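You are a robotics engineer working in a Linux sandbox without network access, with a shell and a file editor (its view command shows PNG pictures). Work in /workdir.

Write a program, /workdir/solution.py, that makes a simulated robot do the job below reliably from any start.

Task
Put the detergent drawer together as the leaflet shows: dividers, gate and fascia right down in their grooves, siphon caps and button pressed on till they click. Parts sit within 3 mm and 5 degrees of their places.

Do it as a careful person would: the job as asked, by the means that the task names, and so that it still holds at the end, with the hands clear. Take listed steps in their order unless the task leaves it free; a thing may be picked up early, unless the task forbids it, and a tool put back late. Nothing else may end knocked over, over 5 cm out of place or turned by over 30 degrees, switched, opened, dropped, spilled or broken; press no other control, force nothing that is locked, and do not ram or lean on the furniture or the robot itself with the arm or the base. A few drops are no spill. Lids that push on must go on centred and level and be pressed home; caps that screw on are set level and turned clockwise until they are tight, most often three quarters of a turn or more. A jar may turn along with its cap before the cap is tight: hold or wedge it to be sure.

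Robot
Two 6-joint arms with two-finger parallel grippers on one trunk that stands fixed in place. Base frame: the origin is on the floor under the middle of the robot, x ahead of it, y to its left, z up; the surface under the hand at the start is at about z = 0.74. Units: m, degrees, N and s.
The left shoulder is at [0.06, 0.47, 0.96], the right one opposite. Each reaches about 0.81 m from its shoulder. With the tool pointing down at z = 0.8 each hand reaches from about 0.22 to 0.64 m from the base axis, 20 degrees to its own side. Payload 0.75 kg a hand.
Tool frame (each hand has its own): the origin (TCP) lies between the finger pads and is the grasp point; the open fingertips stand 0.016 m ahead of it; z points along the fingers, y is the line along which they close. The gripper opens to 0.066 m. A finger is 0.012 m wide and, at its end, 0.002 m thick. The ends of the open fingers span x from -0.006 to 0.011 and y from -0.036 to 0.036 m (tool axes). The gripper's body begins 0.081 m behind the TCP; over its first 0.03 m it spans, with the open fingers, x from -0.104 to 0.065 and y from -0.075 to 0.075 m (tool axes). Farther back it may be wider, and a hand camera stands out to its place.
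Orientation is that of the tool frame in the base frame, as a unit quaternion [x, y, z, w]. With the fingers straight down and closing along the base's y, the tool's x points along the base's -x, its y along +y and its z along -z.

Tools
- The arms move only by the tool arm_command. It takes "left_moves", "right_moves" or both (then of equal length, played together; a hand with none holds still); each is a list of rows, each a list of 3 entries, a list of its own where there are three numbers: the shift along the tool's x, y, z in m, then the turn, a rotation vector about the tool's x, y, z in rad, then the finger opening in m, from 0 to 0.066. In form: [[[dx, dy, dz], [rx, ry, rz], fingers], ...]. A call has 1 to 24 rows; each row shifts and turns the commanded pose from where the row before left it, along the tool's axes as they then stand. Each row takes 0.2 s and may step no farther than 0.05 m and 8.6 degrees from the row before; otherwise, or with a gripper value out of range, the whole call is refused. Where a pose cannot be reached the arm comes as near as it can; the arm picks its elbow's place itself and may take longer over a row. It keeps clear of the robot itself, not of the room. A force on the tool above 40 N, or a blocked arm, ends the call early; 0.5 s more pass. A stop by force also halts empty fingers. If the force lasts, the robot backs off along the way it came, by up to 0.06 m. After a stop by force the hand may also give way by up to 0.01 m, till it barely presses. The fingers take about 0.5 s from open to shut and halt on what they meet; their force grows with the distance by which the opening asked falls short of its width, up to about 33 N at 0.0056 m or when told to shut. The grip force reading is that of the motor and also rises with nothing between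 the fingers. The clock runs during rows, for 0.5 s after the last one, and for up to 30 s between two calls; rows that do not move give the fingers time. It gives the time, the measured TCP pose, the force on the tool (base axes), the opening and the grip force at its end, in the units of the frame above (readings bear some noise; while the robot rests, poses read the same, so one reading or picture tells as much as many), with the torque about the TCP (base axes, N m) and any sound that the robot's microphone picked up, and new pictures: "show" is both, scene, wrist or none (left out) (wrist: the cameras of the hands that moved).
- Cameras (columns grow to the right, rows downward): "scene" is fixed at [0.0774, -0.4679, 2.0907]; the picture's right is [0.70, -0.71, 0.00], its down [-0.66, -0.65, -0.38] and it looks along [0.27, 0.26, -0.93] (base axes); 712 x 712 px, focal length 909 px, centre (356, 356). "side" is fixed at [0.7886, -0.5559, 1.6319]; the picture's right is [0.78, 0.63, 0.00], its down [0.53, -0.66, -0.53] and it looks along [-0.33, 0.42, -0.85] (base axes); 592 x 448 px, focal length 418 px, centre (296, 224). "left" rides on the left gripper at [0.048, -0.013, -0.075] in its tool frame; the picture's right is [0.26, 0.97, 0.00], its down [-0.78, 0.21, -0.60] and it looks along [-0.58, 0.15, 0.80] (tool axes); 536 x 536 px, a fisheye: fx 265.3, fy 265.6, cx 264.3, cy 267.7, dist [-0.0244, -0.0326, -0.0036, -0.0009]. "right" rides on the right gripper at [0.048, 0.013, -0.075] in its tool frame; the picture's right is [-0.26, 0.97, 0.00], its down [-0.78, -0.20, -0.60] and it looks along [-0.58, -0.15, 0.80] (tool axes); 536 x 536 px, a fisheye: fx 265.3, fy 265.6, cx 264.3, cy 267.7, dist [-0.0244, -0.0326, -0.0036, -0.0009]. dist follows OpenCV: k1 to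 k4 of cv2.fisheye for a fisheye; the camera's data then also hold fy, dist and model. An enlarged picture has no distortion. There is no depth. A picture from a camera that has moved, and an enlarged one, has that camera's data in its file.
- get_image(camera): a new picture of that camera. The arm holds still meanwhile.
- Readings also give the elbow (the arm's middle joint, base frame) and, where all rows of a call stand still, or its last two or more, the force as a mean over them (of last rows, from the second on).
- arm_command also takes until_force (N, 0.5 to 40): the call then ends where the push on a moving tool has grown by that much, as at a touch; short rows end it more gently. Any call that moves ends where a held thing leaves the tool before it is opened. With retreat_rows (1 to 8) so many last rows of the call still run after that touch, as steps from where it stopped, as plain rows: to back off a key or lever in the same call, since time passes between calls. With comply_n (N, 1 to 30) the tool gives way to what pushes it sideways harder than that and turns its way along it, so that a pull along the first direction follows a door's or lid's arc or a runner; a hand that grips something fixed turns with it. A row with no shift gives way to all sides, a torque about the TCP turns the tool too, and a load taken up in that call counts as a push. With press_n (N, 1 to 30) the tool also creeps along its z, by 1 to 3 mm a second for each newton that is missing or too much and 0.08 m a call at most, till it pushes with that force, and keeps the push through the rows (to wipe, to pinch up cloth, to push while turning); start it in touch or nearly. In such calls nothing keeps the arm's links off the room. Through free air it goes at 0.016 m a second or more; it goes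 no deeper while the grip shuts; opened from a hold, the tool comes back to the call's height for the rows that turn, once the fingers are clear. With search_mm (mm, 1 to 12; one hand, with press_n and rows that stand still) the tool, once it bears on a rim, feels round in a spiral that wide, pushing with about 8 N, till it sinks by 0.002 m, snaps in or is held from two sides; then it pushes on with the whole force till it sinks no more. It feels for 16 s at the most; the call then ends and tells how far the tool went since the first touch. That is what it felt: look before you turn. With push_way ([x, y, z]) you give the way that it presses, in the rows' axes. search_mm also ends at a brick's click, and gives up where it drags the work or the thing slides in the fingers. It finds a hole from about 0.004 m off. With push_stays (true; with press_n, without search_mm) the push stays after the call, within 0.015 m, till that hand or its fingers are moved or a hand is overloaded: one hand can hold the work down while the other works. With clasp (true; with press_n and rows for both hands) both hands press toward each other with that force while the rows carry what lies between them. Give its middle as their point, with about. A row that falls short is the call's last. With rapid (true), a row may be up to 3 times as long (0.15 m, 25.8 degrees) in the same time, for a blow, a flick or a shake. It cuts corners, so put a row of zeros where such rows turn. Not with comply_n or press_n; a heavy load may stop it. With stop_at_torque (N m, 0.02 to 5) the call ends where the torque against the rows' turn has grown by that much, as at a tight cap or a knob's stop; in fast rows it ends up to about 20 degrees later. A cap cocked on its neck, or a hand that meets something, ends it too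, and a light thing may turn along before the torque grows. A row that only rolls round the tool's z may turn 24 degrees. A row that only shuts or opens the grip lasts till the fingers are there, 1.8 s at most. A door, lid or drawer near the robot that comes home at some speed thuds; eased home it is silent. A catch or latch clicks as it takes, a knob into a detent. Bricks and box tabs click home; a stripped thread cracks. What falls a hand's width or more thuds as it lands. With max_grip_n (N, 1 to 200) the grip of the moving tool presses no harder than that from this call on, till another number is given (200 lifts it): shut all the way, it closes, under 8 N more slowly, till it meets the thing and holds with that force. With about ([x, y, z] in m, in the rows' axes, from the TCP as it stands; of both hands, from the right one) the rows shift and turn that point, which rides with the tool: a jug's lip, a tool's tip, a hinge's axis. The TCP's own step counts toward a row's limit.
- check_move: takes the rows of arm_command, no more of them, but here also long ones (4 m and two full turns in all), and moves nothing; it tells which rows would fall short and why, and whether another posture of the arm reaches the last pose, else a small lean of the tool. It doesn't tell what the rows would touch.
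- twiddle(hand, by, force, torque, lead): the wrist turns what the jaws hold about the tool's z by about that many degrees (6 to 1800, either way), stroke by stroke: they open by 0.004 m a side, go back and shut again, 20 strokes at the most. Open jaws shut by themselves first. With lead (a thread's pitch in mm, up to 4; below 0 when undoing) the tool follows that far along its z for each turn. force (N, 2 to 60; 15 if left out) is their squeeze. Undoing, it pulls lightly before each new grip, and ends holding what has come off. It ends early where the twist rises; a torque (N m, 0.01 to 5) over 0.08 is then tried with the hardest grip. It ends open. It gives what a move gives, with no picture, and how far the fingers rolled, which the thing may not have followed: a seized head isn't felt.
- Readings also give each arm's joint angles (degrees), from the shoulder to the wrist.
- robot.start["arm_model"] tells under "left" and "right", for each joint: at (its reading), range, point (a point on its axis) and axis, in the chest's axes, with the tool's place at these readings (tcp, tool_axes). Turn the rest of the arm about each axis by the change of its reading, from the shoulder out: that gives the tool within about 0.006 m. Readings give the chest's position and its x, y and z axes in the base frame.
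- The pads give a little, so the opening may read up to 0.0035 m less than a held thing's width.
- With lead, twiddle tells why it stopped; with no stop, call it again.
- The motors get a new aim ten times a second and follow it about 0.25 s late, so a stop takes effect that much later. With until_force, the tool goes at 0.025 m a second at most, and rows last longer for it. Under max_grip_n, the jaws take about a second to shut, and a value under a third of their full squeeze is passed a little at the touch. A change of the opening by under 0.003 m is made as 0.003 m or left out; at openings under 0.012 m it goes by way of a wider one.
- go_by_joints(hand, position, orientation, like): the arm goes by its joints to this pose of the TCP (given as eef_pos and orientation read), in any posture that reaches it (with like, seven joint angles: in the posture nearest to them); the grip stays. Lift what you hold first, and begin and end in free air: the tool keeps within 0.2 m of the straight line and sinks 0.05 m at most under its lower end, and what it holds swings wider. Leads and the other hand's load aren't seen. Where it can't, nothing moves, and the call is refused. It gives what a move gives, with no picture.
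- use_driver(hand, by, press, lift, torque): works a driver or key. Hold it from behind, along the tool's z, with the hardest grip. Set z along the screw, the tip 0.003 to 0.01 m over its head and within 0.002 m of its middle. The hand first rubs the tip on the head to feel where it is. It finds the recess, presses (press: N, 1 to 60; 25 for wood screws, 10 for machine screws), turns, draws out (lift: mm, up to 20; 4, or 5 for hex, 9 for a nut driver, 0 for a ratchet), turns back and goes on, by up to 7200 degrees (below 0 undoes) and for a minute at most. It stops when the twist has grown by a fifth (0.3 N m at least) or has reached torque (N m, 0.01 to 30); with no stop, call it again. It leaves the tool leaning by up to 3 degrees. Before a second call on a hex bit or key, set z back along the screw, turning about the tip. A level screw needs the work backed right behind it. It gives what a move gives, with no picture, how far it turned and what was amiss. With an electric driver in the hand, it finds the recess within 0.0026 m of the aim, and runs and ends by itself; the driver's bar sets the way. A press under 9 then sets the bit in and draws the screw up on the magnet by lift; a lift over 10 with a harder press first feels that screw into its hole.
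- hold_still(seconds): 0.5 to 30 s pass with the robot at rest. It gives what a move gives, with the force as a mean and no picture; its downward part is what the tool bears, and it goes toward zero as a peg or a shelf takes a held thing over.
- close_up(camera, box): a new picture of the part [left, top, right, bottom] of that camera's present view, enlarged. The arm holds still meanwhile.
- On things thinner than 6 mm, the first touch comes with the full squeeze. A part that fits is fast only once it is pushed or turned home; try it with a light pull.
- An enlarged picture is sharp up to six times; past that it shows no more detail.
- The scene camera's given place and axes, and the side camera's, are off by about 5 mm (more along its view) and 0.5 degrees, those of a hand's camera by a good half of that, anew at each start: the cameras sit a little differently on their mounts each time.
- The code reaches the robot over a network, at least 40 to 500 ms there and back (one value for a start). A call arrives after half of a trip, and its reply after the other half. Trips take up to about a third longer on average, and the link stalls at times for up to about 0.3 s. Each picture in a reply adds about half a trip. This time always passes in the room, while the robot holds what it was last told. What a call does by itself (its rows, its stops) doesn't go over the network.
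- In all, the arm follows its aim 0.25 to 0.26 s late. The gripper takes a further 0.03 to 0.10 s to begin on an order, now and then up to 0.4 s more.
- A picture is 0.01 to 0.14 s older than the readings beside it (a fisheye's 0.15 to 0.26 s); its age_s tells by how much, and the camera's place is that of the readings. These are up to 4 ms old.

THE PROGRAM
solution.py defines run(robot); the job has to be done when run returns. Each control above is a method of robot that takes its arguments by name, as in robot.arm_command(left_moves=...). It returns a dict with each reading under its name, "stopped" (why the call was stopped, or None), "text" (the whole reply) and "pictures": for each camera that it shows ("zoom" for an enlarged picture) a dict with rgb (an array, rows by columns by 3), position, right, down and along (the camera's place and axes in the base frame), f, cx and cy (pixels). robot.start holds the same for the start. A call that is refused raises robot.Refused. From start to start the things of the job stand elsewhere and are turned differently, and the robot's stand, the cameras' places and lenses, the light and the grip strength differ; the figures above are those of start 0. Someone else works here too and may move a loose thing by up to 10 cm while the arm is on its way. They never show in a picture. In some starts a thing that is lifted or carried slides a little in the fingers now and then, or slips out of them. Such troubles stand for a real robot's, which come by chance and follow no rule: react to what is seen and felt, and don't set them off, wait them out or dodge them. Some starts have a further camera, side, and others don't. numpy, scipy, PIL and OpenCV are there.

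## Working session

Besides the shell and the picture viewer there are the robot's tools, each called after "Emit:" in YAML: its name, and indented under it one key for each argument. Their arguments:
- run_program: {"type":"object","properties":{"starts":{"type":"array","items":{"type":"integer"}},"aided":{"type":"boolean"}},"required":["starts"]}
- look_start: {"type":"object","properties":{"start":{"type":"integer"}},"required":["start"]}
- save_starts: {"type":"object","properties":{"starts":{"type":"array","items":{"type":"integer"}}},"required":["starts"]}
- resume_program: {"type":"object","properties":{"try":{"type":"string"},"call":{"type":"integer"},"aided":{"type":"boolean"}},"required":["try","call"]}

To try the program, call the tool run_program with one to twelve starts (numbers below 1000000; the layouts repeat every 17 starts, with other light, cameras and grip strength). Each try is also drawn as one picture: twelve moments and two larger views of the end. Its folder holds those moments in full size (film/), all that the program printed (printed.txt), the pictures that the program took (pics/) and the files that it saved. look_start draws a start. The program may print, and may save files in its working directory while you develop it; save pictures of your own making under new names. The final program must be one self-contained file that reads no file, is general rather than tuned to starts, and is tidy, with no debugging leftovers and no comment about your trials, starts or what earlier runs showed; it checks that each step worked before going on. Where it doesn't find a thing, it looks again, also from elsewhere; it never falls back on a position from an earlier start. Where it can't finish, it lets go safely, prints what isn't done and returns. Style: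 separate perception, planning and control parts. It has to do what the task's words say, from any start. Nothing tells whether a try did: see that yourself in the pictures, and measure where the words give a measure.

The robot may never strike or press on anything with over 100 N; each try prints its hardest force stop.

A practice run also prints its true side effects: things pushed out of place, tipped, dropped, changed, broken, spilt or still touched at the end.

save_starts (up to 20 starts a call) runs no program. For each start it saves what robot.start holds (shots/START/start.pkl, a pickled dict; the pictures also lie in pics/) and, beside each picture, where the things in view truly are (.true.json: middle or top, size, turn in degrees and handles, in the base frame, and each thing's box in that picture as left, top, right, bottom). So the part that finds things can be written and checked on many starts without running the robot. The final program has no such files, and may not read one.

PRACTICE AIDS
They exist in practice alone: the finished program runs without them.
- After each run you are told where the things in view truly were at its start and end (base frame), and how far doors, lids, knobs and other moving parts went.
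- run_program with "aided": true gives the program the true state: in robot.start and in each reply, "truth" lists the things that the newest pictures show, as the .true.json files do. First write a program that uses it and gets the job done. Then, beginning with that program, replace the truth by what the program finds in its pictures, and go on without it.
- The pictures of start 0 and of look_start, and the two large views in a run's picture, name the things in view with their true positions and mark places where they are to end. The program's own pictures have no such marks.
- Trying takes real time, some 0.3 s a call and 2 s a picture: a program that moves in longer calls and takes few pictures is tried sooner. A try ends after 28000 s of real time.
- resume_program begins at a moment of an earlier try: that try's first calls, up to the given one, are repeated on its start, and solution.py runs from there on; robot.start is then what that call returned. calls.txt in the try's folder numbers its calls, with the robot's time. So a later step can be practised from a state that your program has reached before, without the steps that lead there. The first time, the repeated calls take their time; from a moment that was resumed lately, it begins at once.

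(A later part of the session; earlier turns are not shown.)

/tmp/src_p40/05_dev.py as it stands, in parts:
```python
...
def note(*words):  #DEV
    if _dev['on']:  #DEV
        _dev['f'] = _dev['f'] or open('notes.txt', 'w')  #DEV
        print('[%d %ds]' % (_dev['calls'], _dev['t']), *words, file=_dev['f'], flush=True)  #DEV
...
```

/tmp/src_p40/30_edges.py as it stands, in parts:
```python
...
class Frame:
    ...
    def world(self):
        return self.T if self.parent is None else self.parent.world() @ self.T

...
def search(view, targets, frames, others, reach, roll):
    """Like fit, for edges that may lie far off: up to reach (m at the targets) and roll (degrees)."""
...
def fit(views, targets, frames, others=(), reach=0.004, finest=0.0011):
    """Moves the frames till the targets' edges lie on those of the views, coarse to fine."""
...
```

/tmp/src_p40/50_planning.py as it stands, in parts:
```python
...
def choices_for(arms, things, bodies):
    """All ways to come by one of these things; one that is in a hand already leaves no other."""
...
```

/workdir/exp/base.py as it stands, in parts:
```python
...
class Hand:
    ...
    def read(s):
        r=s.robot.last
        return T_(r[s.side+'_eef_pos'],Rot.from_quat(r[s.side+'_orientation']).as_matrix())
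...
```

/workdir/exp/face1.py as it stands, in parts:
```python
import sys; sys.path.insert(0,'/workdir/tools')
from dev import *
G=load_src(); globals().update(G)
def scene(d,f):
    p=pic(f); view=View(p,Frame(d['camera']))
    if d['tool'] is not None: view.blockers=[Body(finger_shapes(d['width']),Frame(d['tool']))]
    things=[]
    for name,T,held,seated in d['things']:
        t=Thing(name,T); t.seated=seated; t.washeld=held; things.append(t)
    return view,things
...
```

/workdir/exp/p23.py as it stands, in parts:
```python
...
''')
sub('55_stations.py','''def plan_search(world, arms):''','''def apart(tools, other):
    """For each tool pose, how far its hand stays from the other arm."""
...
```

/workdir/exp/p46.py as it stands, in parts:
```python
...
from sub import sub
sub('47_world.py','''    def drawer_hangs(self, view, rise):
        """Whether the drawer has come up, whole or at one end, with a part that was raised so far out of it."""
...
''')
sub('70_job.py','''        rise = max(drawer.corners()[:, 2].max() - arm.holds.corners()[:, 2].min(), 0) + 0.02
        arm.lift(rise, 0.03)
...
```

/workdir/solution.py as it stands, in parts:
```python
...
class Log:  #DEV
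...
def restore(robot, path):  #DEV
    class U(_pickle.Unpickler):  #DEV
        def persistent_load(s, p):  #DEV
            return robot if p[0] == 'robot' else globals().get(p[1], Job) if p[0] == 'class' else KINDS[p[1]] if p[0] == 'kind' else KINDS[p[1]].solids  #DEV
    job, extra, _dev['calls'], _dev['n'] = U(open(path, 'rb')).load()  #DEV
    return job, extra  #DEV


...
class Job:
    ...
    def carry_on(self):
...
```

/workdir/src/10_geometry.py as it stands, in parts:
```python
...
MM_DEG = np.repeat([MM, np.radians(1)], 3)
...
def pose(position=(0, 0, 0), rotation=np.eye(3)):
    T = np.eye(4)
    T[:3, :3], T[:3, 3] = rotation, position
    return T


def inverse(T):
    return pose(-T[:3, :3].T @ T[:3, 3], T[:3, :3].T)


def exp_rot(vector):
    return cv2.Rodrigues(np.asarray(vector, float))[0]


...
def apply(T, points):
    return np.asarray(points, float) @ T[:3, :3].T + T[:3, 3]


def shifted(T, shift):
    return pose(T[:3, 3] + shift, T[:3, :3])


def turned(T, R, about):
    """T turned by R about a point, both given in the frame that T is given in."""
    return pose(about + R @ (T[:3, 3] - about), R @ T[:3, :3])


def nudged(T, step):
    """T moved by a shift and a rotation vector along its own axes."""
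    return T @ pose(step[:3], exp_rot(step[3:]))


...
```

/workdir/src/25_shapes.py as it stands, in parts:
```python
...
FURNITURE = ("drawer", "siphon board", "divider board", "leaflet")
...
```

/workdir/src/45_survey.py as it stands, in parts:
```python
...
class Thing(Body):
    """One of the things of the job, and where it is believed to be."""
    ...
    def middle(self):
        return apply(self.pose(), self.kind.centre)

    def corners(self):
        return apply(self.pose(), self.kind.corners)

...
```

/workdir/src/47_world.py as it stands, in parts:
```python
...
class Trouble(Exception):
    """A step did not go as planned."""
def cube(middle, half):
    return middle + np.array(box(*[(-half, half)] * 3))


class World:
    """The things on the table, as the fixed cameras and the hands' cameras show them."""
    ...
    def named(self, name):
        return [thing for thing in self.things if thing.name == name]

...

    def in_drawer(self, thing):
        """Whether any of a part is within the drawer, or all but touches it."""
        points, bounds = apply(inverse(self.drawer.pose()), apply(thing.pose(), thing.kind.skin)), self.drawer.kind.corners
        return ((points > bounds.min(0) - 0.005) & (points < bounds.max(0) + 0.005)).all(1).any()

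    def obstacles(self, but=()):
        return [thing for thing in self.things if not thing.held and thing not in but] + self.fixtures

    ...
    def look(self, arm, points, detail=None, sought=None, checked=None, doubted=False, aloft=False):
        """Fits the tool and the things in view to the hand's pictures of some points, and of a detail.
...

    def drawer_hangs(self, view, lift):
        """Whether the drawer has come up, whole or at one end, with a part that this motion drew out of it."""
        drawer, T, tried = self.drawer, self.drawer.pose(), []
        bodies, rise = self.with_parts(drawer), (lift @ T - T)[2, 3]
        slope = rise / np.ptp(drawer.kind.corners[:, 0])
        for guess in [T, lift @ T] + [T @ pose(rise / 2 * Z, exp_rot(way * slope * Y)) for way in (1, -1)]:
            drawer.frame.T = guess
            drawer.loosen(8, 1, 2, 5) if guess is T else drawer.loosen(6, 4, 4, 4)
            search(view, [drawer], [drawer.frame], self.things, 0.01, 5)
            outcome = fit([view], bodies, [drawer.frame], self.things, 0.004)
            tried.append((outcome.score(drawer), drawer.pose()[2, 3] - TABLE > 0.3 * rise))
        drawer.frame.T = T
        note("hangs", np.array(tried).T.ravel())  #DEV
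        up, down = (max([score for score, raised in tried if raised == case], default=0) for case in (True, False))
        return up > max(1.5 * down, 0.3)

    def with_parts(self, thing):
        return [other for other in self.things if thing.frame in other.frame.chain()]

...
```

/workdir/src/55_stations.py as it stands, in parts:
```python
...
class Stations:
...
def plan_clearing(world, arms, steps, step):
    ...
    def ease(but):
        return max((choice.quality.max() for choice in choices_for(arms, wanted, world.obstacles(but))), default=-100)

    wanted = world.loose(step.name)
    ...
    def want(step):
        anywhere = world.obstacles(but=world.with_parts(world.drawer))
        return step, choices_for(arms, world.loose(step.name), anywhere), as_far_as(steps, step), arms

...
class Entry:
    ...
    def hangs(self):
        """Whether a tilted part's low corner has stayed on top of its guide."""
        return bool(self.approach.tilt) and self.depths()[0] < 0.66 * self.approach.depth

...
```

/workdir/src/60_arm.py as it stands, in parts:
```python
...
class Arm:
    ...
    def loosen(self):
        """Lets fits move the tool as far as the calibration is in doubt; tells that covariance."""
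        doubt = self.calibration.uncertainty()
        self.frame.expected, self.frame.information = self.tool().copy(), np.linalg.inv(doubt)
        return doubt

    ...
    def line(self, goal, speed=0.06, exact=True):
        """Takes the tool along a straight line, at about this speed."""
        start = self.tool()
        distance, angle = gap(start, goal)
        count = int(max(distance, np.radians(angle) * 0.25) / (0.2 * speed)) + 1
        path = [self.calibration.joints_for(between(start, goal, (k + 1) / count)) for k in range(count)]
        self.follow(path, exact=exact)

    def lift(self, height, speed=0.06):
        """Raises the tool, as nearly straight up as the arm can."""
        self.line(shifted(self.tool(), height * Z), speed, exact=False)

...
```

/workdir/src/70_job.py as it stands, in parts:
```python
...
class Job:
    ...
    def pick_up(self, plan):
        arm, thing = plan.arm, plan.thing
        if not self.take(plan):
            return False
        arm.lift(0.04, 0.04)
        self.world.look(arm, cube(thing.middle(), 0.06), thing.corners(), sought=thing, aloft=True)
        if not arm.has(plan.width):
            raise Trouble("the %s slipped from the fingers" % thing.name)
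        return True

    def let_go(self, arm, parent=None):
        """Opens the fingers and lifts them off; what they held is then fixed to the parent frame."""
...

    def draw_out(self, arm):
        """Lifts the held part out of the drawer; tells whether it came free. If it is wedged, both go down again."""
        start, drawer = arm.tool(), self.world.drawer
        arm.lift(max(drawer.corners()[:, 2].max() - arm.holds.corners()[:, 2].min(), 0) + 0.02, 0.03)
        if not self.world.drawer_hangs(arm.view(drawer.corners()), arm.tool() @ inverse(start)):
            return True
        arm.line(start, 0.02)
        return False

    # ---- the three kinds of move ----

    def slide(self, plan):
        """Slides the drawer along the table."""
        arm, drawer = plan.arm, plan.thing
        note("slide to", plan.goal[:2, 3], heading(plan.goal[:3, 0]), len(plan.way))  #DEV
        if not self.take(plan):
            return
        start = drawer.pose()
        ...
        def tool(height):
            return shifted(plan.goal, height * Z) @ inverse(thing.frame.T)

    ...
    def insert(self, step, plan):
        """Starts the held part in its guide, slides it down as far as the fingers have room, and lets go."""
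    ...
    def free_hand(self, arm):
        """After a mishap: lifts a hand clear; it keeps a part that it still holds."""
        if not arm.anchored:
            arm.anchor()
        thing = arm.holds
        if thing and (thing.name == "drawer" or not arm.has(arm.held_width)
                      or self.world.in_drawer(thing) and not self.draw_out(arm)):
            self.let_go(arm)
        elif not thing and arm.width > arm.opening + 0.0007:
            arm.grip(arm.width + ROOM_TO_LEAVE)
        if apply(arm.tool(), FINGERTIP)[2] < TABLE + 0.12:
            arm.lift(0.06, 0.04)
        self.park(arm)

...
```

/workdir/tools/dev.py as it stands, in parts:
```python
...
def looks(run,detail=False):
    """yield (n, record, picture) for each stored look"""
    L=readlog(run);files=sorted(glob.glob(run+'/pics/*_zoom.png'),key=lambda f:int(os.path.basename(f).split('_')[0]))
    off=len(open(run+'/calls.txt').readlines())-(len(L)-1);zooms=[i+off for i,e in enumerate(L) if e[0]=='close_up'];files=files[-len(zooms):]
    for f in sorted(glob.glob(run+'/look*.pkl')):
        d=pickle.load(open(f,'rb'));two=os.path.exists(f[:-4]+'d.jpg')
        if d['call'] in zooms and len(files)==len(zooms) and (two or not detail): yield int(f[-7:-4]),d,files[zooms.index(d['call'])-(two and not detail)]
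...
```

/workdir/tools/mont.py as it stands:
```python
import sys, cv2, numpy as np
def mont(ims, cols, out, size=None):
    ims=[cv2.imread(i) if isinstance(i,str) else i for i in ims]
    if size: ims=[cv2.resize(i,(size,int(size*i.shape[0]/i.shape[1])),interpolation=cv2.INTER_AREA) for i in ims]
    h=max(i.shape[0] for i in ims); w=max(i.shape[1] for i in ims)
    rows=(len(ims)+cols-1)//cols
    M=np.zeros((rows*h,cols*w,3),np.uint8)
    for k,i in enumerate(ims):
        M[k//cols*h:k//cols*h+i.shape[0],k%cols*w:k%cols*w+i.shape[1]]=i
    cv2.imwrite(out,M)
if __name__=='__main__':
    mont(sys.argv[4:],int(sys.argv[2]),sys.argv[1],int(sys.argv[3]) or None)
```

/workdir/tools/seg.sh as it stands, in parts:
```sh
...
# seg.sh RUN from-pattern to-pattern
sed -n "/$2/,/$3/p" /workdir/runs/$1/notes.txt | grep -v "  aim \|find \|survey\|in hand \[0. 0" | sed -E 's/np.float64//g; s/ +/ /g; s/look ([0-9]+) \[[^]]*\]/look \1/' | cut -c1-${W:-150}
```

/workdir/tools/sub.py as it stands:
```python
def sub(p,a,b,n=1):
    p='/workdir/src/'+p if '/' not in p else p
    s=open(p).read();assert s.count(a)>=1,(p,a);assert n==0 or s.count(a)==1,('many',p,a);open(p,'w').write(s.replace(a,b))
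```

```bash
cd /workdir && export OMP_NUM_THREADS=1 OPENBLAS_NUM_THREADS=1 && sed -n '1,/^class Grips/p' src/27_gripper.py; python3 - <<'EOF'
import cv2,json,glob
import numpy as np
for f in sorted(glob.glob('/workdir/runs/057_start158/pics/13[4-9]_zoom.png')+glob.glob('/workdir/runs/057_start158/pics/140_zoom.png')): print(f,cv2.imread(f).shape)
ims=[cv2.resize(cv2.imread('/workdir/runs/057_start158/pics/%d_zoom.png'%k),(700,700)) for k in (134,135)]
cv2.imwrite('/workdir/view/a.png',np.hstack(ims))
EOF
```

```text
# ======================================================================================
# The gripper, and the ways it can hold things (millimetres)
# ======================================================================================

WIDEST = 0.066
FINGERTIP = np.array([2.8, 0, 16]) * MM
PADS = np.array([2.8, 0, 9]) * MM
DOWN = np.diag([-1.0, 1.0, -1.0])


def finger_corners(side, half_gap, grown=0.0):
    tip = box((-2.2 - grown, 7.9 + grown), (-grown, 1.65 + grown), (16 + grown,))
    root = box((-22.9 - grown, 20.2 + grown), (5.7 - grown, 27.5 + grown), (-44,))
    return [(x, side * (half_gap + y), z) for x, y, z in tip + root]


def finger_shapes(width):
    """What the fingers hide from the hand's camera."""
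    half_gap = max(width / 2 / MM, 0.5) - 0.5
    roots = [box((-25, 25), (side * (half_gap + 5.5), side * (half_gap + 45)), (-65, -42)) for side in (-1, 1)]
    return solids("robot", *(finger_corners(side, half_gap, 0.7) for side in (-1, 1)), *roots)


def hand_shapes(width):
    """What a hand hides from the other one's camera."""
    fingers = [finger_corners(side, width / 2 / MM, 1.0) for side in (-1, 1)]
    return solids("robot", *fingers, *(corners for corners, _ in HAND_BOXES))


def lattice(corners, counts):
    """Points on the skin of a warped box, whose corners come in the order that box() gives."""
    shares = np.stack(np.meshgrid(*(np.linspace(0, 1, n) for n in counts), indexing="ij"), -1).reshape(-1, 3)
    shares = shares[((shares == 0) | (shares == 1)).any(1)]
    weights = [np.where(corner, shares, 1 - shares).prod(1) for corner in itertools.product((0, 1), repeat=3)]
    return np.transpose(weights) @ np.array(corners) * MM


FINGER_POINTS = np.vstack([lattice(finger_corners(side, 0), (19, 5, 2)) for side in (-1, 1)])
FINGER_SIDES = np.repeat([-1.0, 1.0], len(FINGER_POINTS) // 2)
HAND_BOXES = [(box((-30, 30), (-62, 62), (-70, -44)), (6, 11, 2)),
              (box((-35, 45), (-75, 75), (-95, -70)), (7, 13, 2)),
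              (box((45, 66), (-28, 28), (-90, -62)), (3, 6, 3)),
              (box((-104, -35), (-24, 24), (-135, -88)), (7, 5, 4)),
              (box((-40, 40), (-40, 40), (-240, -95)), (4, 4, 7))]
HAND_POINTS = np.vstack([lattice(corners, counts) for corners, counts in HAND_BOXES])
HAND_CORNERS = np.array(box((-30, 30), (-62, 0, 62), (-44,)) + box((-35, 45), (-75, 75), (-70,))
                        + box((66, -104), (-26, 26), (-75, -135)) + box((-40, 40), (-40, 40), (-160, -240))
                        + box((3,), (-25, 25), (16, -14))) * MM


def tool_turns(closing, approach, tilts):
    for tilt, y in itertools.product(tilts, (closing, -closing)):
        z = rot(closing, tilt) @ approach
        yield np.c_[np.cross(y, z), y, z]


def pinches(point, closing, width, inset=8, tilts=np.arange(-45, 46, 7.5), room=13, penalty=0.0):
    """Grips from above whose pads meet at a point, so far in from the fingertips, leaning about the closing line."""
    return [(pose(np.array(point) * MM - R @ (FINGERTIP - Z * inset * MM), R), width * MM, room * MM, penalty, True)
            for R in tool_turns(closing, -Z, tilts)]


def nips(point, closing, width, face, room=13, penalty=1.5, seats=True):
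    """Shallow grips on a thing that lies with this face up: the fingertips go no deeper than the point."""
    grips = []
    for R in tool_turns(closing, -face, (0, -30, 30, -37.5, 37.5, -45, 45, -52.5, 52.5)):
        corner = FINGERTIP - 0.005 * X * np.sign(np.round(R[:, 0] @ face, 3))
        grips.append((pose(np.array(point) * MM - R @ corner, R), width * MM, room * MM, penalty, seats))
    return grips


def round_pinches(height, closing, width, inset):
    """Grips from any side on a small thing, and less liked ones for tight spots."""
    tilts = np.arange(-90, 91, 7.5)
    return (pinches((0, 0, height), closing, width, inset, tilts)
            + pinches((0, 0, height), closing, width, inset - 2, tilts, room=7, penalty=1.2))


ALL_ROUND, BY_15, STEEP = np.arange(-180, 180, 7.5), np.arange(-45, 46, 15), np.arange(30, 61, 5)
PINCHES = {
    "drawer": [pinches((x, 56.5 * s, 38), Y, 3, tilts=BY_15) for x in (-75, 14, 75) for s in (-1, 1)]
              + [pinches((113.5 * s, y, 38), X, 3, tilts=BY_15) for y in (-28, 28) for s in (-1, 1)],
    "long divider": [pinches((x, 0, 35), Y, 3, 9, penalty=0.5 * (x != 14)) for x in (14, -56, 58)]
                    + [nips((x, 1.9 * s, 32), X, 8.6, s * Y, seats=False) for x, s in GROOVES],
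    "short divider": [pinches((0, 0, 35), Y, 3, 9), pinches((14, 0, 37), Y, 3, 9, STEEP, penalty=1.5),
                      nips((0, -1.3, 33), X, 53, Y, room=11)],
    "gate": [pinches((0, 0, 42), Y, 3, 9), pinches((4, 0, 45), Y, 3, 9, STEEP, penalty=1.5),
             nips((0, -1.3, 46), X, 22, Y), nips((0, -1.3, 31), X, 53, Y, 11, 2)],
    "cap": [round_pinches(29, Y, 16, 5), pinches((0, 0, 14), Y, 16, 3, (-90, 90), 7, 2),
            pinches((0, 0, 34), Y, 16, 3, np.arange(-90, 91, 15), 7, 2), nips((-5, 0, 20), Z, 40, X, 9, 3, False),
            [(END_FOR_END @ T, width, room, 3, False) for T, width, room, *_ in pinches((0, 0, 29), Y, 16, 5, BY_15)]],
    "cover": [pinches((0, 0, 16), Y, 5.6, 4.5), pinches((0, 0, 17), Y, 5.6, 3.5, penalty=0.3)],
    "button": [round_pinches(20, Y, 22, 4.5), round_pinches(20, X, 16, 4.5),
               nips((2, 0, 19), Y, 22, X, 8, 2), nips((0, 2, 19), X, 16, Y, 8, 2),
               nips((-4, 0, 13.2), Z, 26.5, X, 9, 3, False), nips((0, -5, 13.2), Z, 26.5, Y, 9, 3, False),
               nips((-3, 0, 2.5), Y, 12, X, 9, 3, False), nips((0, -3, 2.5), X, 8, Y, 9, 3, False)],
    "fascia": [pinches((-6, 0, 62), X, 12, 7)]
              + [nips((-5, 58.5 * s, 22), Y, 33, -X, seats=False) for s in (-1, 1)]
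              + [nips((1, 62.7 * s, 30), Y, 8.6, X, seats=False) for s in (-1, 1)],
}


class Grips:
/workdir/runs/057_start158/pics/134_zoom.png (712, 712, 3)
/workdir/runs/057_start158/pics/135_zoom.png (712, 712, 3)
/workdir/runs/057_start158/pics/136_zoom.png (712, 712, 3)
/workdir/runs/057_start158/pics/137_zoom.png (712, 712, 3)
/workdir/runs/057_start158/pics/138_zoom.png (712, 712, 3)
/workdir/runs/057_start158/pics/139_zoom.png (712, 712, 3)
/workdir/runs/057_start158/pics/140_zoom.png (712, 712, 3)
```

View /workdir/view/a.png

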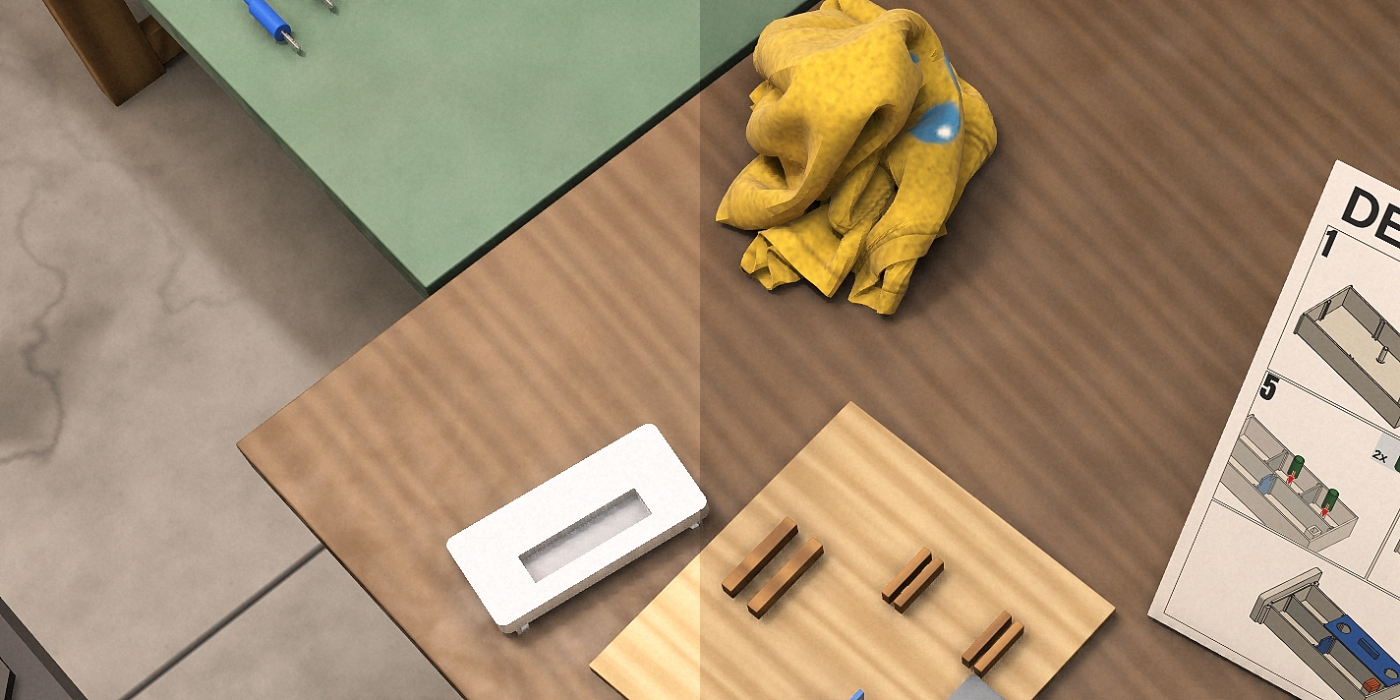

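```bash
cd /workdir && export OMP_NUM_THREADS=1 OPENBLAS_NUM_THREADS=1 && cat > exp/p47.py <<'EOF'
import sys,re; sys.path.insert(0,'/workdir/tools')
from sub import sub
s=open('/workdir/src/47_world.py').read()
old=s[s.index('    def in_drawer(self, thing):'):s.index('    def obstacles(self')]
sub('47_world.py',old,'''    def holder_of(self, thing):
        """The drawer or board that a part is in, or all but touches; or None."""
        for holder in self.named("drawer") + self.boards:
            points, bounds = apply(inverse(holder.pose()) @ thing.pose(), thing.kind.skin), holder.kind.corners
            if ((points > bounds.min(0) - 0.005) & (points < bounds.max(0) + 0.005)).all(1).any():
                return holder
        return None

''')
old=s[s.index('    def drawer_hangs(self'):s.index('    def with_parts(self')]
sub('47_world.py',old,'''    def hangs(self, holder, view, start, end):
        """Whether a holder has come up, whole or tipping, with a part that the tool drew from a start to an end."""
        T, bounds, rise = holder.pose(), holder.kind.corners, (end - start)[2, 3]
        guesses, tried = [T, end @ inverse(start) @ T], []
        for way in (X, -X, Y, -Y):
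            edge = way * (bounds @ way).max()
            lever = (edge - apply(inverse(T), start[:3, 3])) @ way
            guesses += [T @ turned(np.eye(4), exp_rot(np.cross(Z, way) * rise / lever), edge)] if lever > 0.09 else []
        for guess in guesses:
            holder.frame.T = guess
            holder.loosen(8, 1, 2, 5) if guess is T else holder.loosen(6, 4, 4, 4)
            search(view, [holder], [holder.frame], self.things, 0.01, 5)
            score = fit([view], self.with_parts(holder), [holder.frame], self.things, 0.004).score(holder)
            tried.append((score, apply(holder.pose() @ inverse(T), start[:3, 3])[2] - start[2, 3] > 0.4 * rise))
            if guess is T and score > 0.55:
                break
        holder.frame.T = T
        note("hangs", np.array(tried).T.ravel())  #DEV
        up, down = (max([score for score, raised in tried if raised == case], default=0) for case in (True, False))
        return up > max(1.5 * down, 0.3)

''')
s=open('/workdir/src/70_job.py').read()
old=s[s.index('    def draw_out(self, arm):'):s.index('    # ---- the three kinds')]
sub('70_job.py',old,'''    def draw_out(self, arm, least=0.0):
        """Lifts the held part out of what it is in; tells whether it came free. If it is wedged, both go down again."""
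        start, holder = arm.tool(), self.world.holder_of(arm.holds)
        depth = holder.corners()[:, 2].max() - arm.holds.corners()[:, 2].min() if holder else 0
        arm.lift(max(depth + 0.02, 0.02, least), 0.03)
        if not holder or not self.world.hangs(holder, arm.view(holder.corners()), start, arm.tool()):
            return True
        arm.line(start, 0.02)
        return False

''')
sub('70_job.py','''        arm.lift(0.04, 0.04)
        self.world.look(arm, cube(thing.middle(), 0.06), thing.corners(), sought=thing, aloft=True)
''','''        if not self.draw_out(arm, 0.04):
            self.let_go(arm)
            raise Trouble("the %s sticks in its holder" % thing.name)
        self.world.look(arm, cube(thing.middle(), 0.06), thing.corners(), sought=thing, aloft=True)
''')
sub('70_job.py','self.world.in_drawer(thing) and not','self.world.holder_of(thing) and not')
sub('55_stations.py','''        return max((choice.quality.max() for choice in choices_for(arms, wanted, world.obstacles(but))), default=-100)
''','''        bodies = world.obstacles(but + world.with_parts(world.drawer))
        return max((choice.quality.max() for choice in choices_for(arms, wanted, bodies)), default=-100)
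''')
EOF
python3 exp/p47.py && grep -n "def turned" -A6 src/10_geometry.py && sed -n '/^class HandCamera/,$p' src/40_cameras.py && cat > exp/hang3.py <<'EOF'
import sys; sys.path.insert(0,'/workdir/exp')
from face1 import *
import re
part=int(sys.argv[1]); rng=np.random.default_rng(part); res=[]
def test(d,f,d0,name=None,noise=1):
    view,things=scene(d,f)
    W=World.__new__(World); W.things=things
    before=[Thing(n,T) for n,T,h,s in d0['things']]
    held=[t for t in things if t.washeld]
    if not held: return
    held=held[0]; start=shifted(d['tool'],-0.034*Z)
    T=held.frame.T; held.frame.T=shifted(T,-0.034*Z)
    for t in things:
        for b in before:
            if b.name==t.name and t.name in FURNITURE: t.frame.T=b.frame.T
    H=W.holder_of(held); held.frame.T=T
    if not H: return
    view.frame.T=nudged(view.frame.T,noise*rng.normal(size=6)*MM_DEG*(1.2,1.2,1.2,.4,.4,.4))
    out=[]; G['note']=lambda *w: out.append(w[1])
    return W.hangs(H,view,start,d['tool']),H.name,held.name,out[0]
L={n:(d,f) for n,d,f in looks('/workdir/runs/057_start158')}
for k in range(3): print('positive',test(*L[18],L[17][0]))
L={n:(d,f) for n,d,f in looks('/workdir/runs/055_start147')}
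for k in range(2): print('positive',test(*L[15],L[14][0]))
for run in sorted(glob.glob('/workdir/runs/05[357]*_start*'))[part::2]:
    lines=open(run+'/notes.txt').read().split('\n'); want=set(); armed=False
    for l in lines:
        m=re.search(r'\] look (\d+)',l)
        if m and armed: want.add(int(m[1])); armed=False
        if '] gripped' in l: armed=True
    L={n:(d,f) for n,d,f in looks(run)}
    for n in sorted(want):
        r=test(*L[n],L[n-1][0])
        if r: res.append((r[3][0],run[-8:],n,r))
print(len(res),sum(r[3][0] for r in res))
for r in sorted(res,key=lambda r:r[0])[:12]: print(r)
EOF
(time python3 exp/hang3.py 0 > /tmp/h0.txt 2>&1 &  python3 exp/hang3.py 1 > /tmp/h1.txt 2>&1; wait); cat /tmp/h0.txt /tmp/h1.txt | sed 's/np.float64//g' | cut -c1-220
```

```text
40:def turned(T, R, about):
41-    """T turned by R about a point, both given in the frame that T is given in."""
42-    return pose(about + R @ (T[:3, 3] - about), R @ T[:3, :3])
43-
44-
45-def nudged(T, step):
46-    """T moved by a shift and a rotation vector along its own axes."""
class HandCamera:
    """The fisheye on a gripper; it is used through its enlarged, undistorted pictures."""

    FIELD = 190

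    def __init__(self, robot, side, tool_frame, reading):
        self.robot, self.side = robot, side
        self.lens = robot.start["pictures"][side]
        self.nominal = inverse(reading) @ camera_pose(self.lens)
        self.frame = Frame(self.nominal, tool_frame, spread=(3, 3, 3, 0.35, 0.35, 0.35))

    def _fisheye(self, points):
        local = apply(inverse(self.frame.world()), points)
        angle = np.minimum(np.arctan2(norm(local[:, :2], axis=1), local[:, 2]), 1.2)[:, None]
        radius = angle * (1 + (self.lens["dist"] * angle ** np.array([2, 4, 6, 8])).sum(1, keepdims=True))
        return unit(local[:, :2]) * radius * self.lens["f"]

    def view(self, points, width):
        """A view that takes in these points as far as it can."""
        pixels = np.clip(self._fisheye(points), -270, 270)
        half = np.clip(np.ptp(pixels, axis=0).max() / 2 + 30, 50, self.FIELD)
        middle = (pixels.min(0) + pixels.max(0)) / 2
        while norm(np.abs(middle) + half) > self.FIELD * np.sqrt(2) + 1:
            middle, half = middle * 0.97, max(half * 0.99, 50)
        middle = middle + (self.lens["cx"], self.lens["cy"])
        part = [int(v) for v in np.clip(np.r_[middle - half, middle + half], 0, 535)]
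        picture = self.robot.close_up(camera=self.side, box=part)["pictures"]["zoom"]
        view = View(picture, self.frame)
        view.blockers = [Body(finger_shapes(width), self.frame.parent)]
        return view

    def find_mount(self, views, widths):
        """Places the camera on the tool by the outlines of the fingers in these views."""
        tool, groups = self.frame.parent, []
        for reach in (0.009, 0.005, 0.002, 0.001):
            groups = []
            for view, width in zip(views, widths):
                view.blockers = []
                fingers = Body(solids("finger", *(finger_corners(side, width / 2 / MM) for side in (-1, 1))), tool)
                for edges in lay_out([view], [fingers], [], 6, reach):
                    edges.weight = edges.weight * edges.outline * (edges.points[:, 2] > -0.02)
                    groups.append(edges)
            settle(groups, [self.frame], (0.5, 0.5, 0.4, 0.3, 0.2, 0.15))
        score = sum((g.weight * g.support(1.5)).sum() for g in groups) / sum(g.weight.sum() for g in groups)
        note("mount", self.side, round(score, 2), difference(self.nominal, self.frame.T) / MM_DEG)  #DEV
        if score < 0.4:
            self.frame.T = self.nominal
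        return score >= 0.4
positive (np.True_, 'divider board', 'short divider', array([0.04, 0.65, 0.1 , 0.39, 0.67, 0.  , 1.  , 1.  , 1.  , 1.  ]))
positive (np.True_, 'divider board', 'short divider', array([0.06, 0.52, 0.55, 0.41, 0.68, 0.  , 1.  , 1.  , 1.  , 1.  ]))
positive (np.True_, 'divider board', 'short divider', array([0.05, 0.68, 0.1 , 0.43, 0.7 , 0.  , 1.  , 1.  , 1.  , 1.  ]))
positive (np.True_, 'drawer', 'long divider', array([0.17, 0.53, 0.21, 0.  , 1.  , 1.  ]))
positive (np.True_, 'drawer', 'long divider', array([0.08, 0.53, 0.21, 0.  , 1.  , 1.  ]))
107 1
((0.08947494986926335), 'start142', 30, (np.True_, 'divider board', 'short divider', array([0.09, 0.71, 0.42, 0.1 , 0.71, 0.  , 1.  , 1.  , 1.  , 1.  ])))
((0.33225706341771166), 'start138', 111, (np.False_, 'siphon board', 'button', array([0.33, 0.35, 0.24, 0.24, 0.  , 0.  , 1.  , 1.  ])))
((0.3377735508890841), 'start142', 55, (np.False_, 'divider board', 'gate', array([0.34, 0.18, 0.25, 0.17, 0.  , 1.  , 1.  , 1.  ])))
((0.36253706334706975), 'start146', 30, (np.False_, 'divider board', 'short divider', array([0.36, 0.28, 0.26, 0.16, 0.  , 1.  , 1.  , 1.  ])))
((0.3973135521201248), 'start144', 64, (np.False_, 'siphon board', 'cap', array([0.4 , 0.03, 0.01, 0.02, 0.  , 1.  , 1.  , 1.  ])))
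((0.40340709356839904), 'start142', 70, (np.False_, 'siphon board', 'cap', array([0.4 , 0.18, 0.13, 0.15, 0.34, 0.  , 1.  , 1.  , 1.  , 1.  ])))
((0.4147289173578167), 'start147', 100, (np.False_, 'siphon board', 'button', array([0.41, 0.18, 0.11, 0.26, 0.  , 1.  , 1.  , 0.  ])))
((0.4832870766041026), 'start146', 4, (np.False_, 'siphon board', 'long divider', array([0.48, 0.3 , 0.36, 0.31, 0.  , 1.  , 1.  , 1.  ])))
((0.515095035917048), 'start140', 19, (np.False_, 'divider board', 'short divider', array([0.52, 0.24, 0.29, 0.13, 0.21, 0.  , 1.  , 1.  , 1.  , 1.  ])))
((0.5525882323475954), 'start136', 4, (np.False_, 'siphon board', 'long divider', array([0.55, 0.  ])))
((0.557219209132288), 'start142', 24, (np.False_, 'divider board', 'fascia', array([0.56, 0.  ])))
((0.5593673280043874), 'start146', 76, (np.False_, 'siphon board', 'cap', array([0.56, 0.  ])))
positive (np.True_, 'divider board', 'short divider', array([0.06, 0.66, 0.06, 0.42, 0.68, 0.  , 1.  , 1.  , 1.  , 1.  ]))
positive (np.True_, 'divider board', 'short divider', array([0.04, 0.55, 0.09, 0.41, 0.67, 0.  , 1.  , 1.  , 1.  , 1.  ]))
positive (np.True_, 'divider board', 'short divider', array([0.04, 0.55, 0.09, 0.5 , 0.67, 0.  , 1.  , 1.  , 1.  , 1.  ]))
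positive (np.True_, 'drawer', 'long divider', array([0.17, 0.53, 0.21, 0.  , 1.  , 1.  ]))
positive (np.True_, 'drawer', 'long divider', array([0.18, 0.52, 0.2 , 0.  , 1.  , 1.  ]))
97 1
((0.027769120517953966), 'start158', 18, (np.True_, 'divider board', 'short divider', array([0.03, 0.42, 0.12, 0.49, 0.67, 0.  , 1.  , 1.  , 1.  , 1.  ])))
((0.5019681962554086), 'start137', 4, (np.False_, 'siphon board', 'long divider', array([0.5 , 0.49, 0.26, 0.35, 0.58, 0.  , 1.  , 1.  , 1.  , 1.  ])))
((0.509852789654893), 'start149', 30, (np.False_, 'divider board', 'short divider', array([0.51, 0.36, 0.26, 0.4 , 0.  , 1.  , 1.  , 1.  ])))
((0.5278768035229765), 'start156', 111, (np.False_, 'siphon board', 'button', array([0.53, 0.2 , 0.29, 0.34, 0.  , 1.  , 1.  , 1.  ])))
((0.5285176006066344), 'start147', 7, (np.False_, 'siphon board', 'long divider', array([0.53, 0.25, 0.24, 0.35, 0.  , 1.  , 1.  , 1.  ])))
((0.5352992207413338), 'start141', 4, (np.False_, 'siphon board', 'long divider', array([0.54, 0.44, 0.55, 0.12, 0.36, 0.  , 1.  , 1.  , 1.  , 1.  ])))
((0.543443176831076), 'start141', 76, (np.False_, 'siphon board', 'cap', array([0.54, 0.41, 0.19, 0.38, 0.36, 0.  , 1.  , 1.  , 1.  , 1.  ])))
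((0.5524924903389804), 'start143', 14, (np.False_, 'divider board', 'short divider', array([0.55, 0.  ])))
((0.5636200660314085), 'start154', 59, (np.False_, 'siphon board', 'cap', array([0.56, 0.  ])))
((0.5690406144759067), 'start158', 4, (np.False_, 'siphon board', 'long divider', array([0.57, 0.  ])))
((0.5794426699489248), 'start143', 28, (np.False_, 'divider board', 'short divider', array([0.58, 0.  ])))
((0.5999778457927144), 'start141', 60, (np.False_, 'siphon board', 'cap', array([0.6, 0. ])))
real	0m24.614s
user	0m20.455s
sys	0m0.945s
```

```bash
cd /workdir && python3 tools/mont.py view/a.png 3 540 runs/053_start142/look029.jpg runs/053_start142/look030.jpg runs/053_start142/look055.jpg runs/055_start146/look029.jpg runs/055_start146/look030.jpg runs/053_start138/look111.jpg; grep -B6 "look 30 " runs/053_start142/notes.txt | cut -c1-150;  grep -B6 "look 30 " runs/055_start146/notes.txt | cut -c1-150
```

```text
[116 284s]   aim [ 1.35  0.39  0.9  -0.19 -0.32  0.28] [-1.1  0.3  2. ]
[117 284s] look 29 [ 0.04  0.03 -0.26  0.17  0.09  0.01] drawe:0.59 divid:0.32 gate:0.37 short:0.47
[118 286s]   aim [-0.4  -0.33  0.11 -0.02  0.2  -0.01] [0.  1.  2.3]
[119 288s] gripped [-1.77  1.72 -0.74] 0.0021
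[122 291s]   in hand [0. 0. 0. 0. 0. 0.]
[122 291s] slid in hand [ 1.87 -0.01 -2.14]
[122 291s] look 30 [-0.62 -1.16 -3.43  0.39 -0.35 -0.27] drawe:0.48 sipho:0.73 divid:0.08 cover:0.28 long :0.53 short:0.42
[137 377s] look 28 [-0.08 -0.49  0.3  -0.41 -0.11 -0.05] divid:0.42 short:0.46 short:0.63
[138 380s]   aim [ 0.68  0.01  0.91 -0.28 -0.17  0.13] [ 1.  -0.1  2. ]
[139 380s] look 29 [-0.14 -0.04  0.43 -0.1  -0.03  0.14] divid:0.39 short:0.46 short:0.65
[140 383s]   aim [ 0.64 -0.76  0.69  0.13 -0.12  0.19] [0.2 0.1 1.9]
[141 384s] gripped [ 1.    1.17 -1.63] 0.0019
[144 387s]   in hand [0. 0. 0. 0. 0. 0.]
[144 387s] look 30 [-0.    0.12 -0.43  0.32  0.03 -0.07] sipho:0.74 divid:0.39 short:0.55 short:0.56
```

View /workdir/view/a.png

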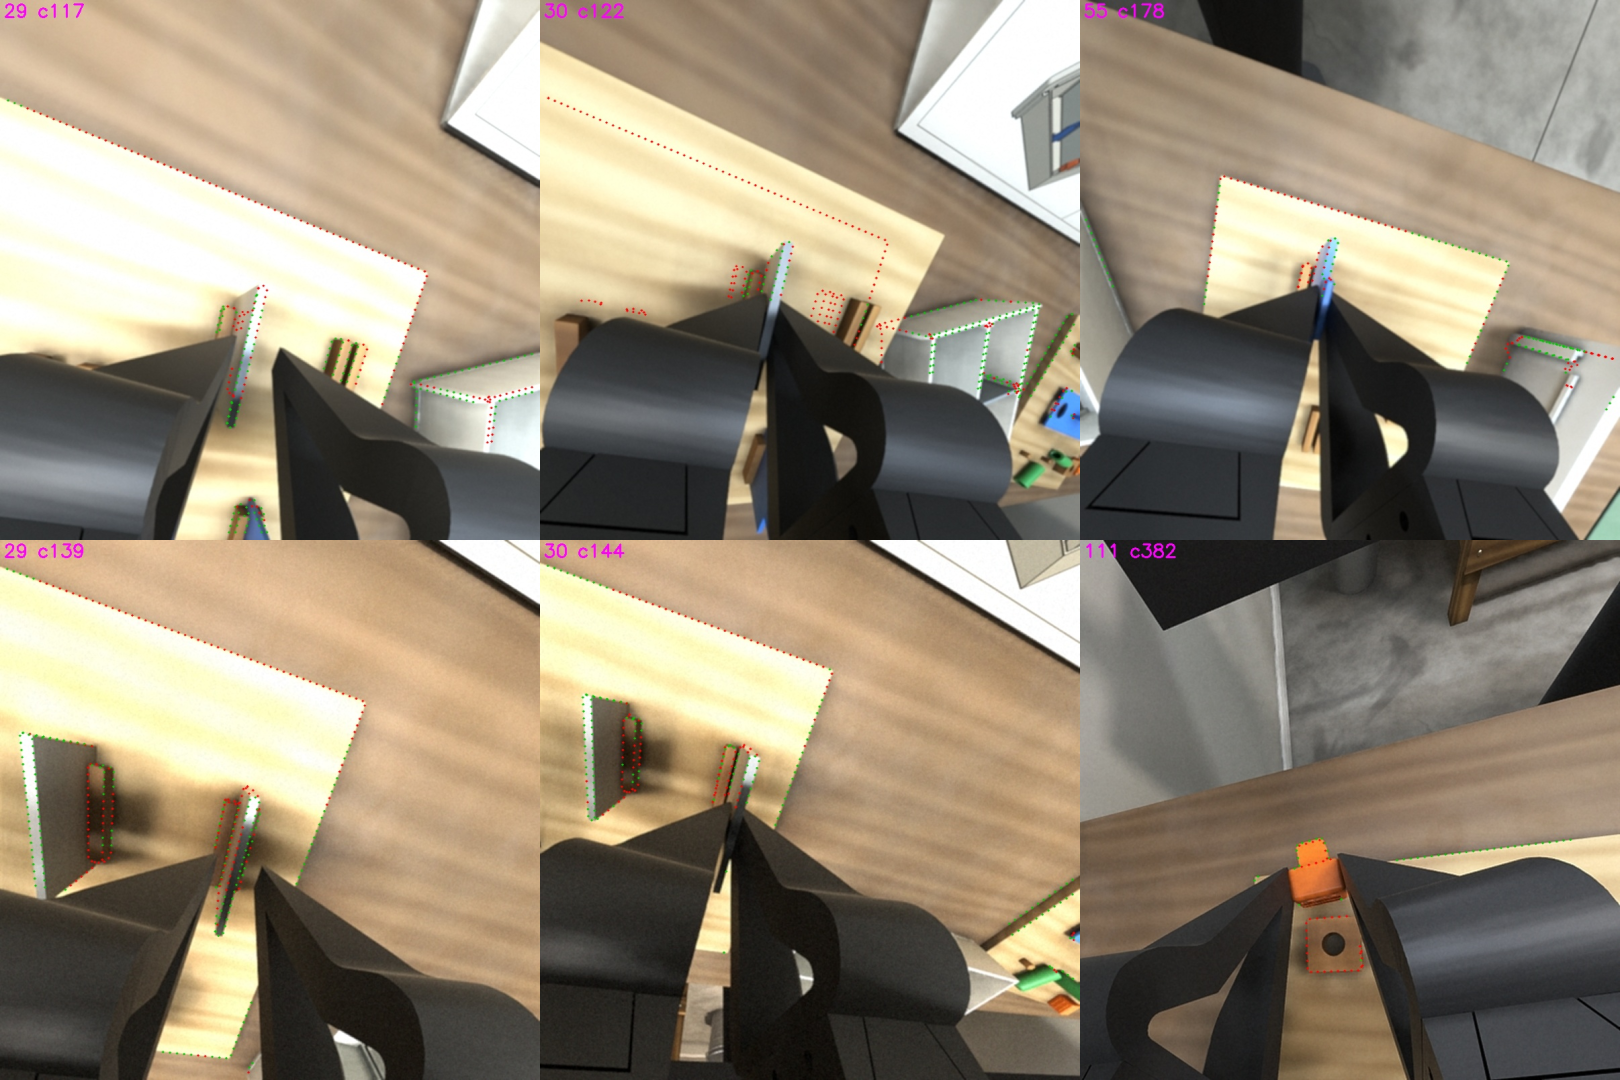

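```bash
cd /workdir && cat tools/dev.py; cat tools/mk.sh
```

```text
import glob, json, os, sys, pickle
import numpy as np, cv2
np.set_printoptions(precision=3,suppress=True,linewidth=170)
def load_src(upto='99'):
    g={'__name__':'sol'}
    for f in sorted(glob.glob('/workdir/src/*.py')):
        if os.path.basename(f)[:2]<=upto: exec(compile(open(f).read(),f,'exec'),g)
    g.pop('__name__');return g
def pic(path):
    d=json.load(open(path[:-4]+'.json'));d['rgb']=cv2.imread(path)[:,:,::-1].copy();d['path']=path
    return d
def campose(p):
    T=np.eye(4);R=np.c_[p['right'],p['down'],p['along']];u,_,v=np.linalg.svd(R);T[:3,:3]=u@v;T[:3,3]=p['position'];return T
def draw(view,groups,scale=1,crop=None):
    im=cv2.resize(view.rgb[:,:,::-1],None,fx=scale,fy=scale,interpolation=cv2.INTER_CUBIC)
    for g in groups:
        if g.view is not view: continue
        T=g.body.frame.world();px=view.project(g.points@T[:3,:3].T+T[:3,3]);s=g.support(1.2*g.pitch)
        for p,q in zip(px,s):
            c=(0,200,0) if q>0.4 else (0,0,255)
            cv2.circle(im,tuple(int(v) for v in ((p+0.5)*scale-0.5)*16),int(16*max(1,scale*0.6)),c,-1,cv2.LINE_AA,4)
    return im
def readlog(run):
    out=[];f=open(run+'/log.pkl','rb')
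    while True:
        try: out.append(pickle.load(f))
        except EOFError: return out
sys.path.insert(0,'/workdir/tools')
from mont import mont
def looks(run,detail=False):
    """yield (n, record, picture) for each stored look"""
    L=readlog(run);files=sorted(glob.glob(run+'/pics/*_zoom.png'),key=lambda f:int(os.path.basename(f).split('_')[0]))
    off=len(open(run+'/calls.txt').readlines())-(len(L)-1);zooms=[i+off for i,e in enumerate(L) if e[0]=='close_up'];files=files[-len(zooms):]
    for f in sorted(glob.glob(run+'/look*.pkl')):
        d=pickle.load(open(f,'rb'));two=os.path.exists(f[:-4]+'d.jpg')
        if d['call'] in zooms and len(files)==len(zooms) and (two or not detail): yield int(f[-7:-4]),d,files[zooms.index(d['call'])-(two and not detail)]
class Replay:
    """fake robot that hands out the stored pictures of a run from a call on"""
    Refused=KeyError
    def __init__(s,run,call):
        s.L=readlog(run);s.i=call;s.start=s.L[0][2]
        zf=sorted(glob.glob(run+'/pics/*_zoom.png'),key=lambda f:int(os.path.basename(f).split('_')[0]))
        sf=sorted(glob.glob(run+'/pics/*_scene.png'),key=lambda f:int(os.path.basename(f).split('_')[0]))
        zi=[i for i,e in enumerate(s.L) if e[0]=='close_up'];si=[i for i,e in enumerate(s.L) if e[0]=='get_image']
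        s.files=dict(zip(zi[::-1],zf[::-1]));s.files.update(zip(si[::-1],sf[::-1]));s.surveys=si
    def nxt(s,name,key):
        s.i+=1
        while s.L[s.i][0]!=name: s.i+=1
        r=dict(s.L[s.i][2]);p=dict(r['pictures'][key]);p['rgb']=cv2.imread(s.files[s.i])[:,:,::-1].copy();r['pictures']={key:p};return r
    def get_image(s,camera): return s.nxt('get_image',camera)
    def close_up(s,camera,box): return s.nxt('close_up','zoom')
def state(G,run,call):
    G["Thing"].astray=False
    class R:
        Refused=KeyError
    return G['restore'](R(),'/workdir/runs/%s/state%03d.pkl'%(run,call))
#!/bin/bash
# dev build: src + experiment
cd /workdir; for f in src/*.py $1; do cat $f; echo; echo; done > solution.py; python3 -c "import ast;ast.parse(open('solution.py').read())"
```

```bash
cd /workdir && cat > tools/hy.sh <<'EOS'
#!/bin/bash
# hy.sh RUN STATE CALL [extra] : replay the log of RUN from checkpoint STATE up to CALL, then go on live (resume at CALL)
cat > /workdir/exp/r.py <<F
class Hybrid:
    def __init__(s, robot, run, first, last):
        import glob, os
        s.r, s.i, s.last, s.Refused, s.L = robot, first, last, robot.Refused, []
        f = open(run + '/log.pkl', 'rb')
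        try:
            while True: s.L.append(_pickle.load(f))
        except EOFError: pass
        s.start, s.files = robot.start, {}
        for name, tag in (('close_up', 'zoom'), ('get_image', 'scene')):
            fs = sorted(glob.glob(run + '/pics/*_%s.png' % tag), key=lambda f: int(os.path.basename(f).split('_')[0]))
            s.files.update(zip([i for i, e in enumerate(s.L) if e[0] == name][::-1], fs[::-1]))
    def __getattr__(s, name):
        def f(**kw):
            s.i += 1
            if s.i > s.last: return getattr(s.r, name)(**kw)
            assert s.L[s.i][0] == name, (s.i, name, s.L[s.i][0])
            if s.L[s.i][1] != kw: note('replay differs', s.i, name)
            r = dict(s.L[s.i][2])
            if s.i in s.files:
                r['pictures'] = {k: dict(v, rgb=cv2.imread(s.files[s.i])[:, :, ::-1].copy()) for k, v in r['pictures'].items()}
            return r
        return f
def run(robot):
    Thing.astray=False;robot=Log(Hybrid(robot,'/workdir/runs/$1',$2,$3));J,ex=restore(robot,'/workdir/runs/$1/state$(printf %03d $2).pkl')
    J.arms[0].partner,J.arms[1].partner=J.arms[::-1]
    ${4:-pass}
    J.carry_on()
F
/workdir/tools/mk.sh exp/r.py
EOS
chmod +x tools/hy.sh; grep checkpoint runs/057_start158/notes.txt | head -5; tools/hy.sh 057_start158 51 84 'J.steps=J.steps[:4]; J.world.survey=(lambda f:lambda p,z=3:f([s.name for s in leaflet_steps()],z))(J.world.survey)' ; sed -i 's/J.steps=J.steps\[:4\]; J.world.survey=.*/pass/' solution.py; tail -5 solution.py
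```

```text
[20 19s] checkpoint surveyed
[37 89s] checkpoint hover
[50 113s] checkpoint released
[51 113s] checkpoint done long divider
[89 220s] checkpoint hover
    J.arms[0].partner,J.arms[1].partner=J.arms[::-1]
    pass
    J.carry_on()
```

Emit:
resume_program:
  try: "runs/057_start158"
  call: 84

```text
start 158: the program ran to its end; ended at 1277 s after 500 calls; force stops 0; side effects: none; picture: runs/058_start158/film.png
truly, at the start (base frame, m): detergent drawer middle [0.503, -0.089, 0.764], turned -156.0 degrees; long divider middle [0.603, -0.345, 0.771], turned -77.0 degrees; short divider middle [0.591, 0.164, 0.771], turned -84.0 degrees; short divider middle [0.598, 0.099, 0.771], turned -84.0 degrees; liquid gate middle [0.485, 0.119, 0.776], turned -84.0 degrees; softener cover middle [0.555, -0.44, 0.759], turned 91.0 degrees; drawer fascia middle [0.467, 0.327, 0.749], turned -99.0 degrees; siphon cap middle [0.401, -0.344, 0.757], turned 22.0 degrees; siphon cap middle [0.431, -0.419, 0.757], turned 25.0 degrees; release button middle [0.478, -0.517, 0.748], turned 4.0 degrees; divider board middle [0.541, 0.163, 0.75], turned -84.0 degrees
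truly, at the end (base frame, m): detergent drawer middle [0.459, -0.113, 0.764], turned -89.0 degrees; long divider middle [0.459, -0.113, 0.766], turned -89.0 degrees; short divider middle [0.486, -0.076, 0.766], turned 92.0 degrees; short divider middle [0.488, -0.15, 0.766], turned 92.0 degrees; liquid gate middle [0.431, -0.103, 0.771], turned 91.0 degrees; softener cover middle [0.488, -0.151, 0.792], turned 91.0 degrees; drawer fascia middle [0.456, 0.005, 0.775], turned -89.0 degrees; siphon cap middle [0.487, -0.113, 0.766], turned 2.0 degrees; siphon cap middle [0.489, -0.187, 0.766], turned 31.0 degrees; release button middle [0.433, -0.212, 0.785], turned -89.0 degrees
the short divider is not where it was
The drawer is put together.
```

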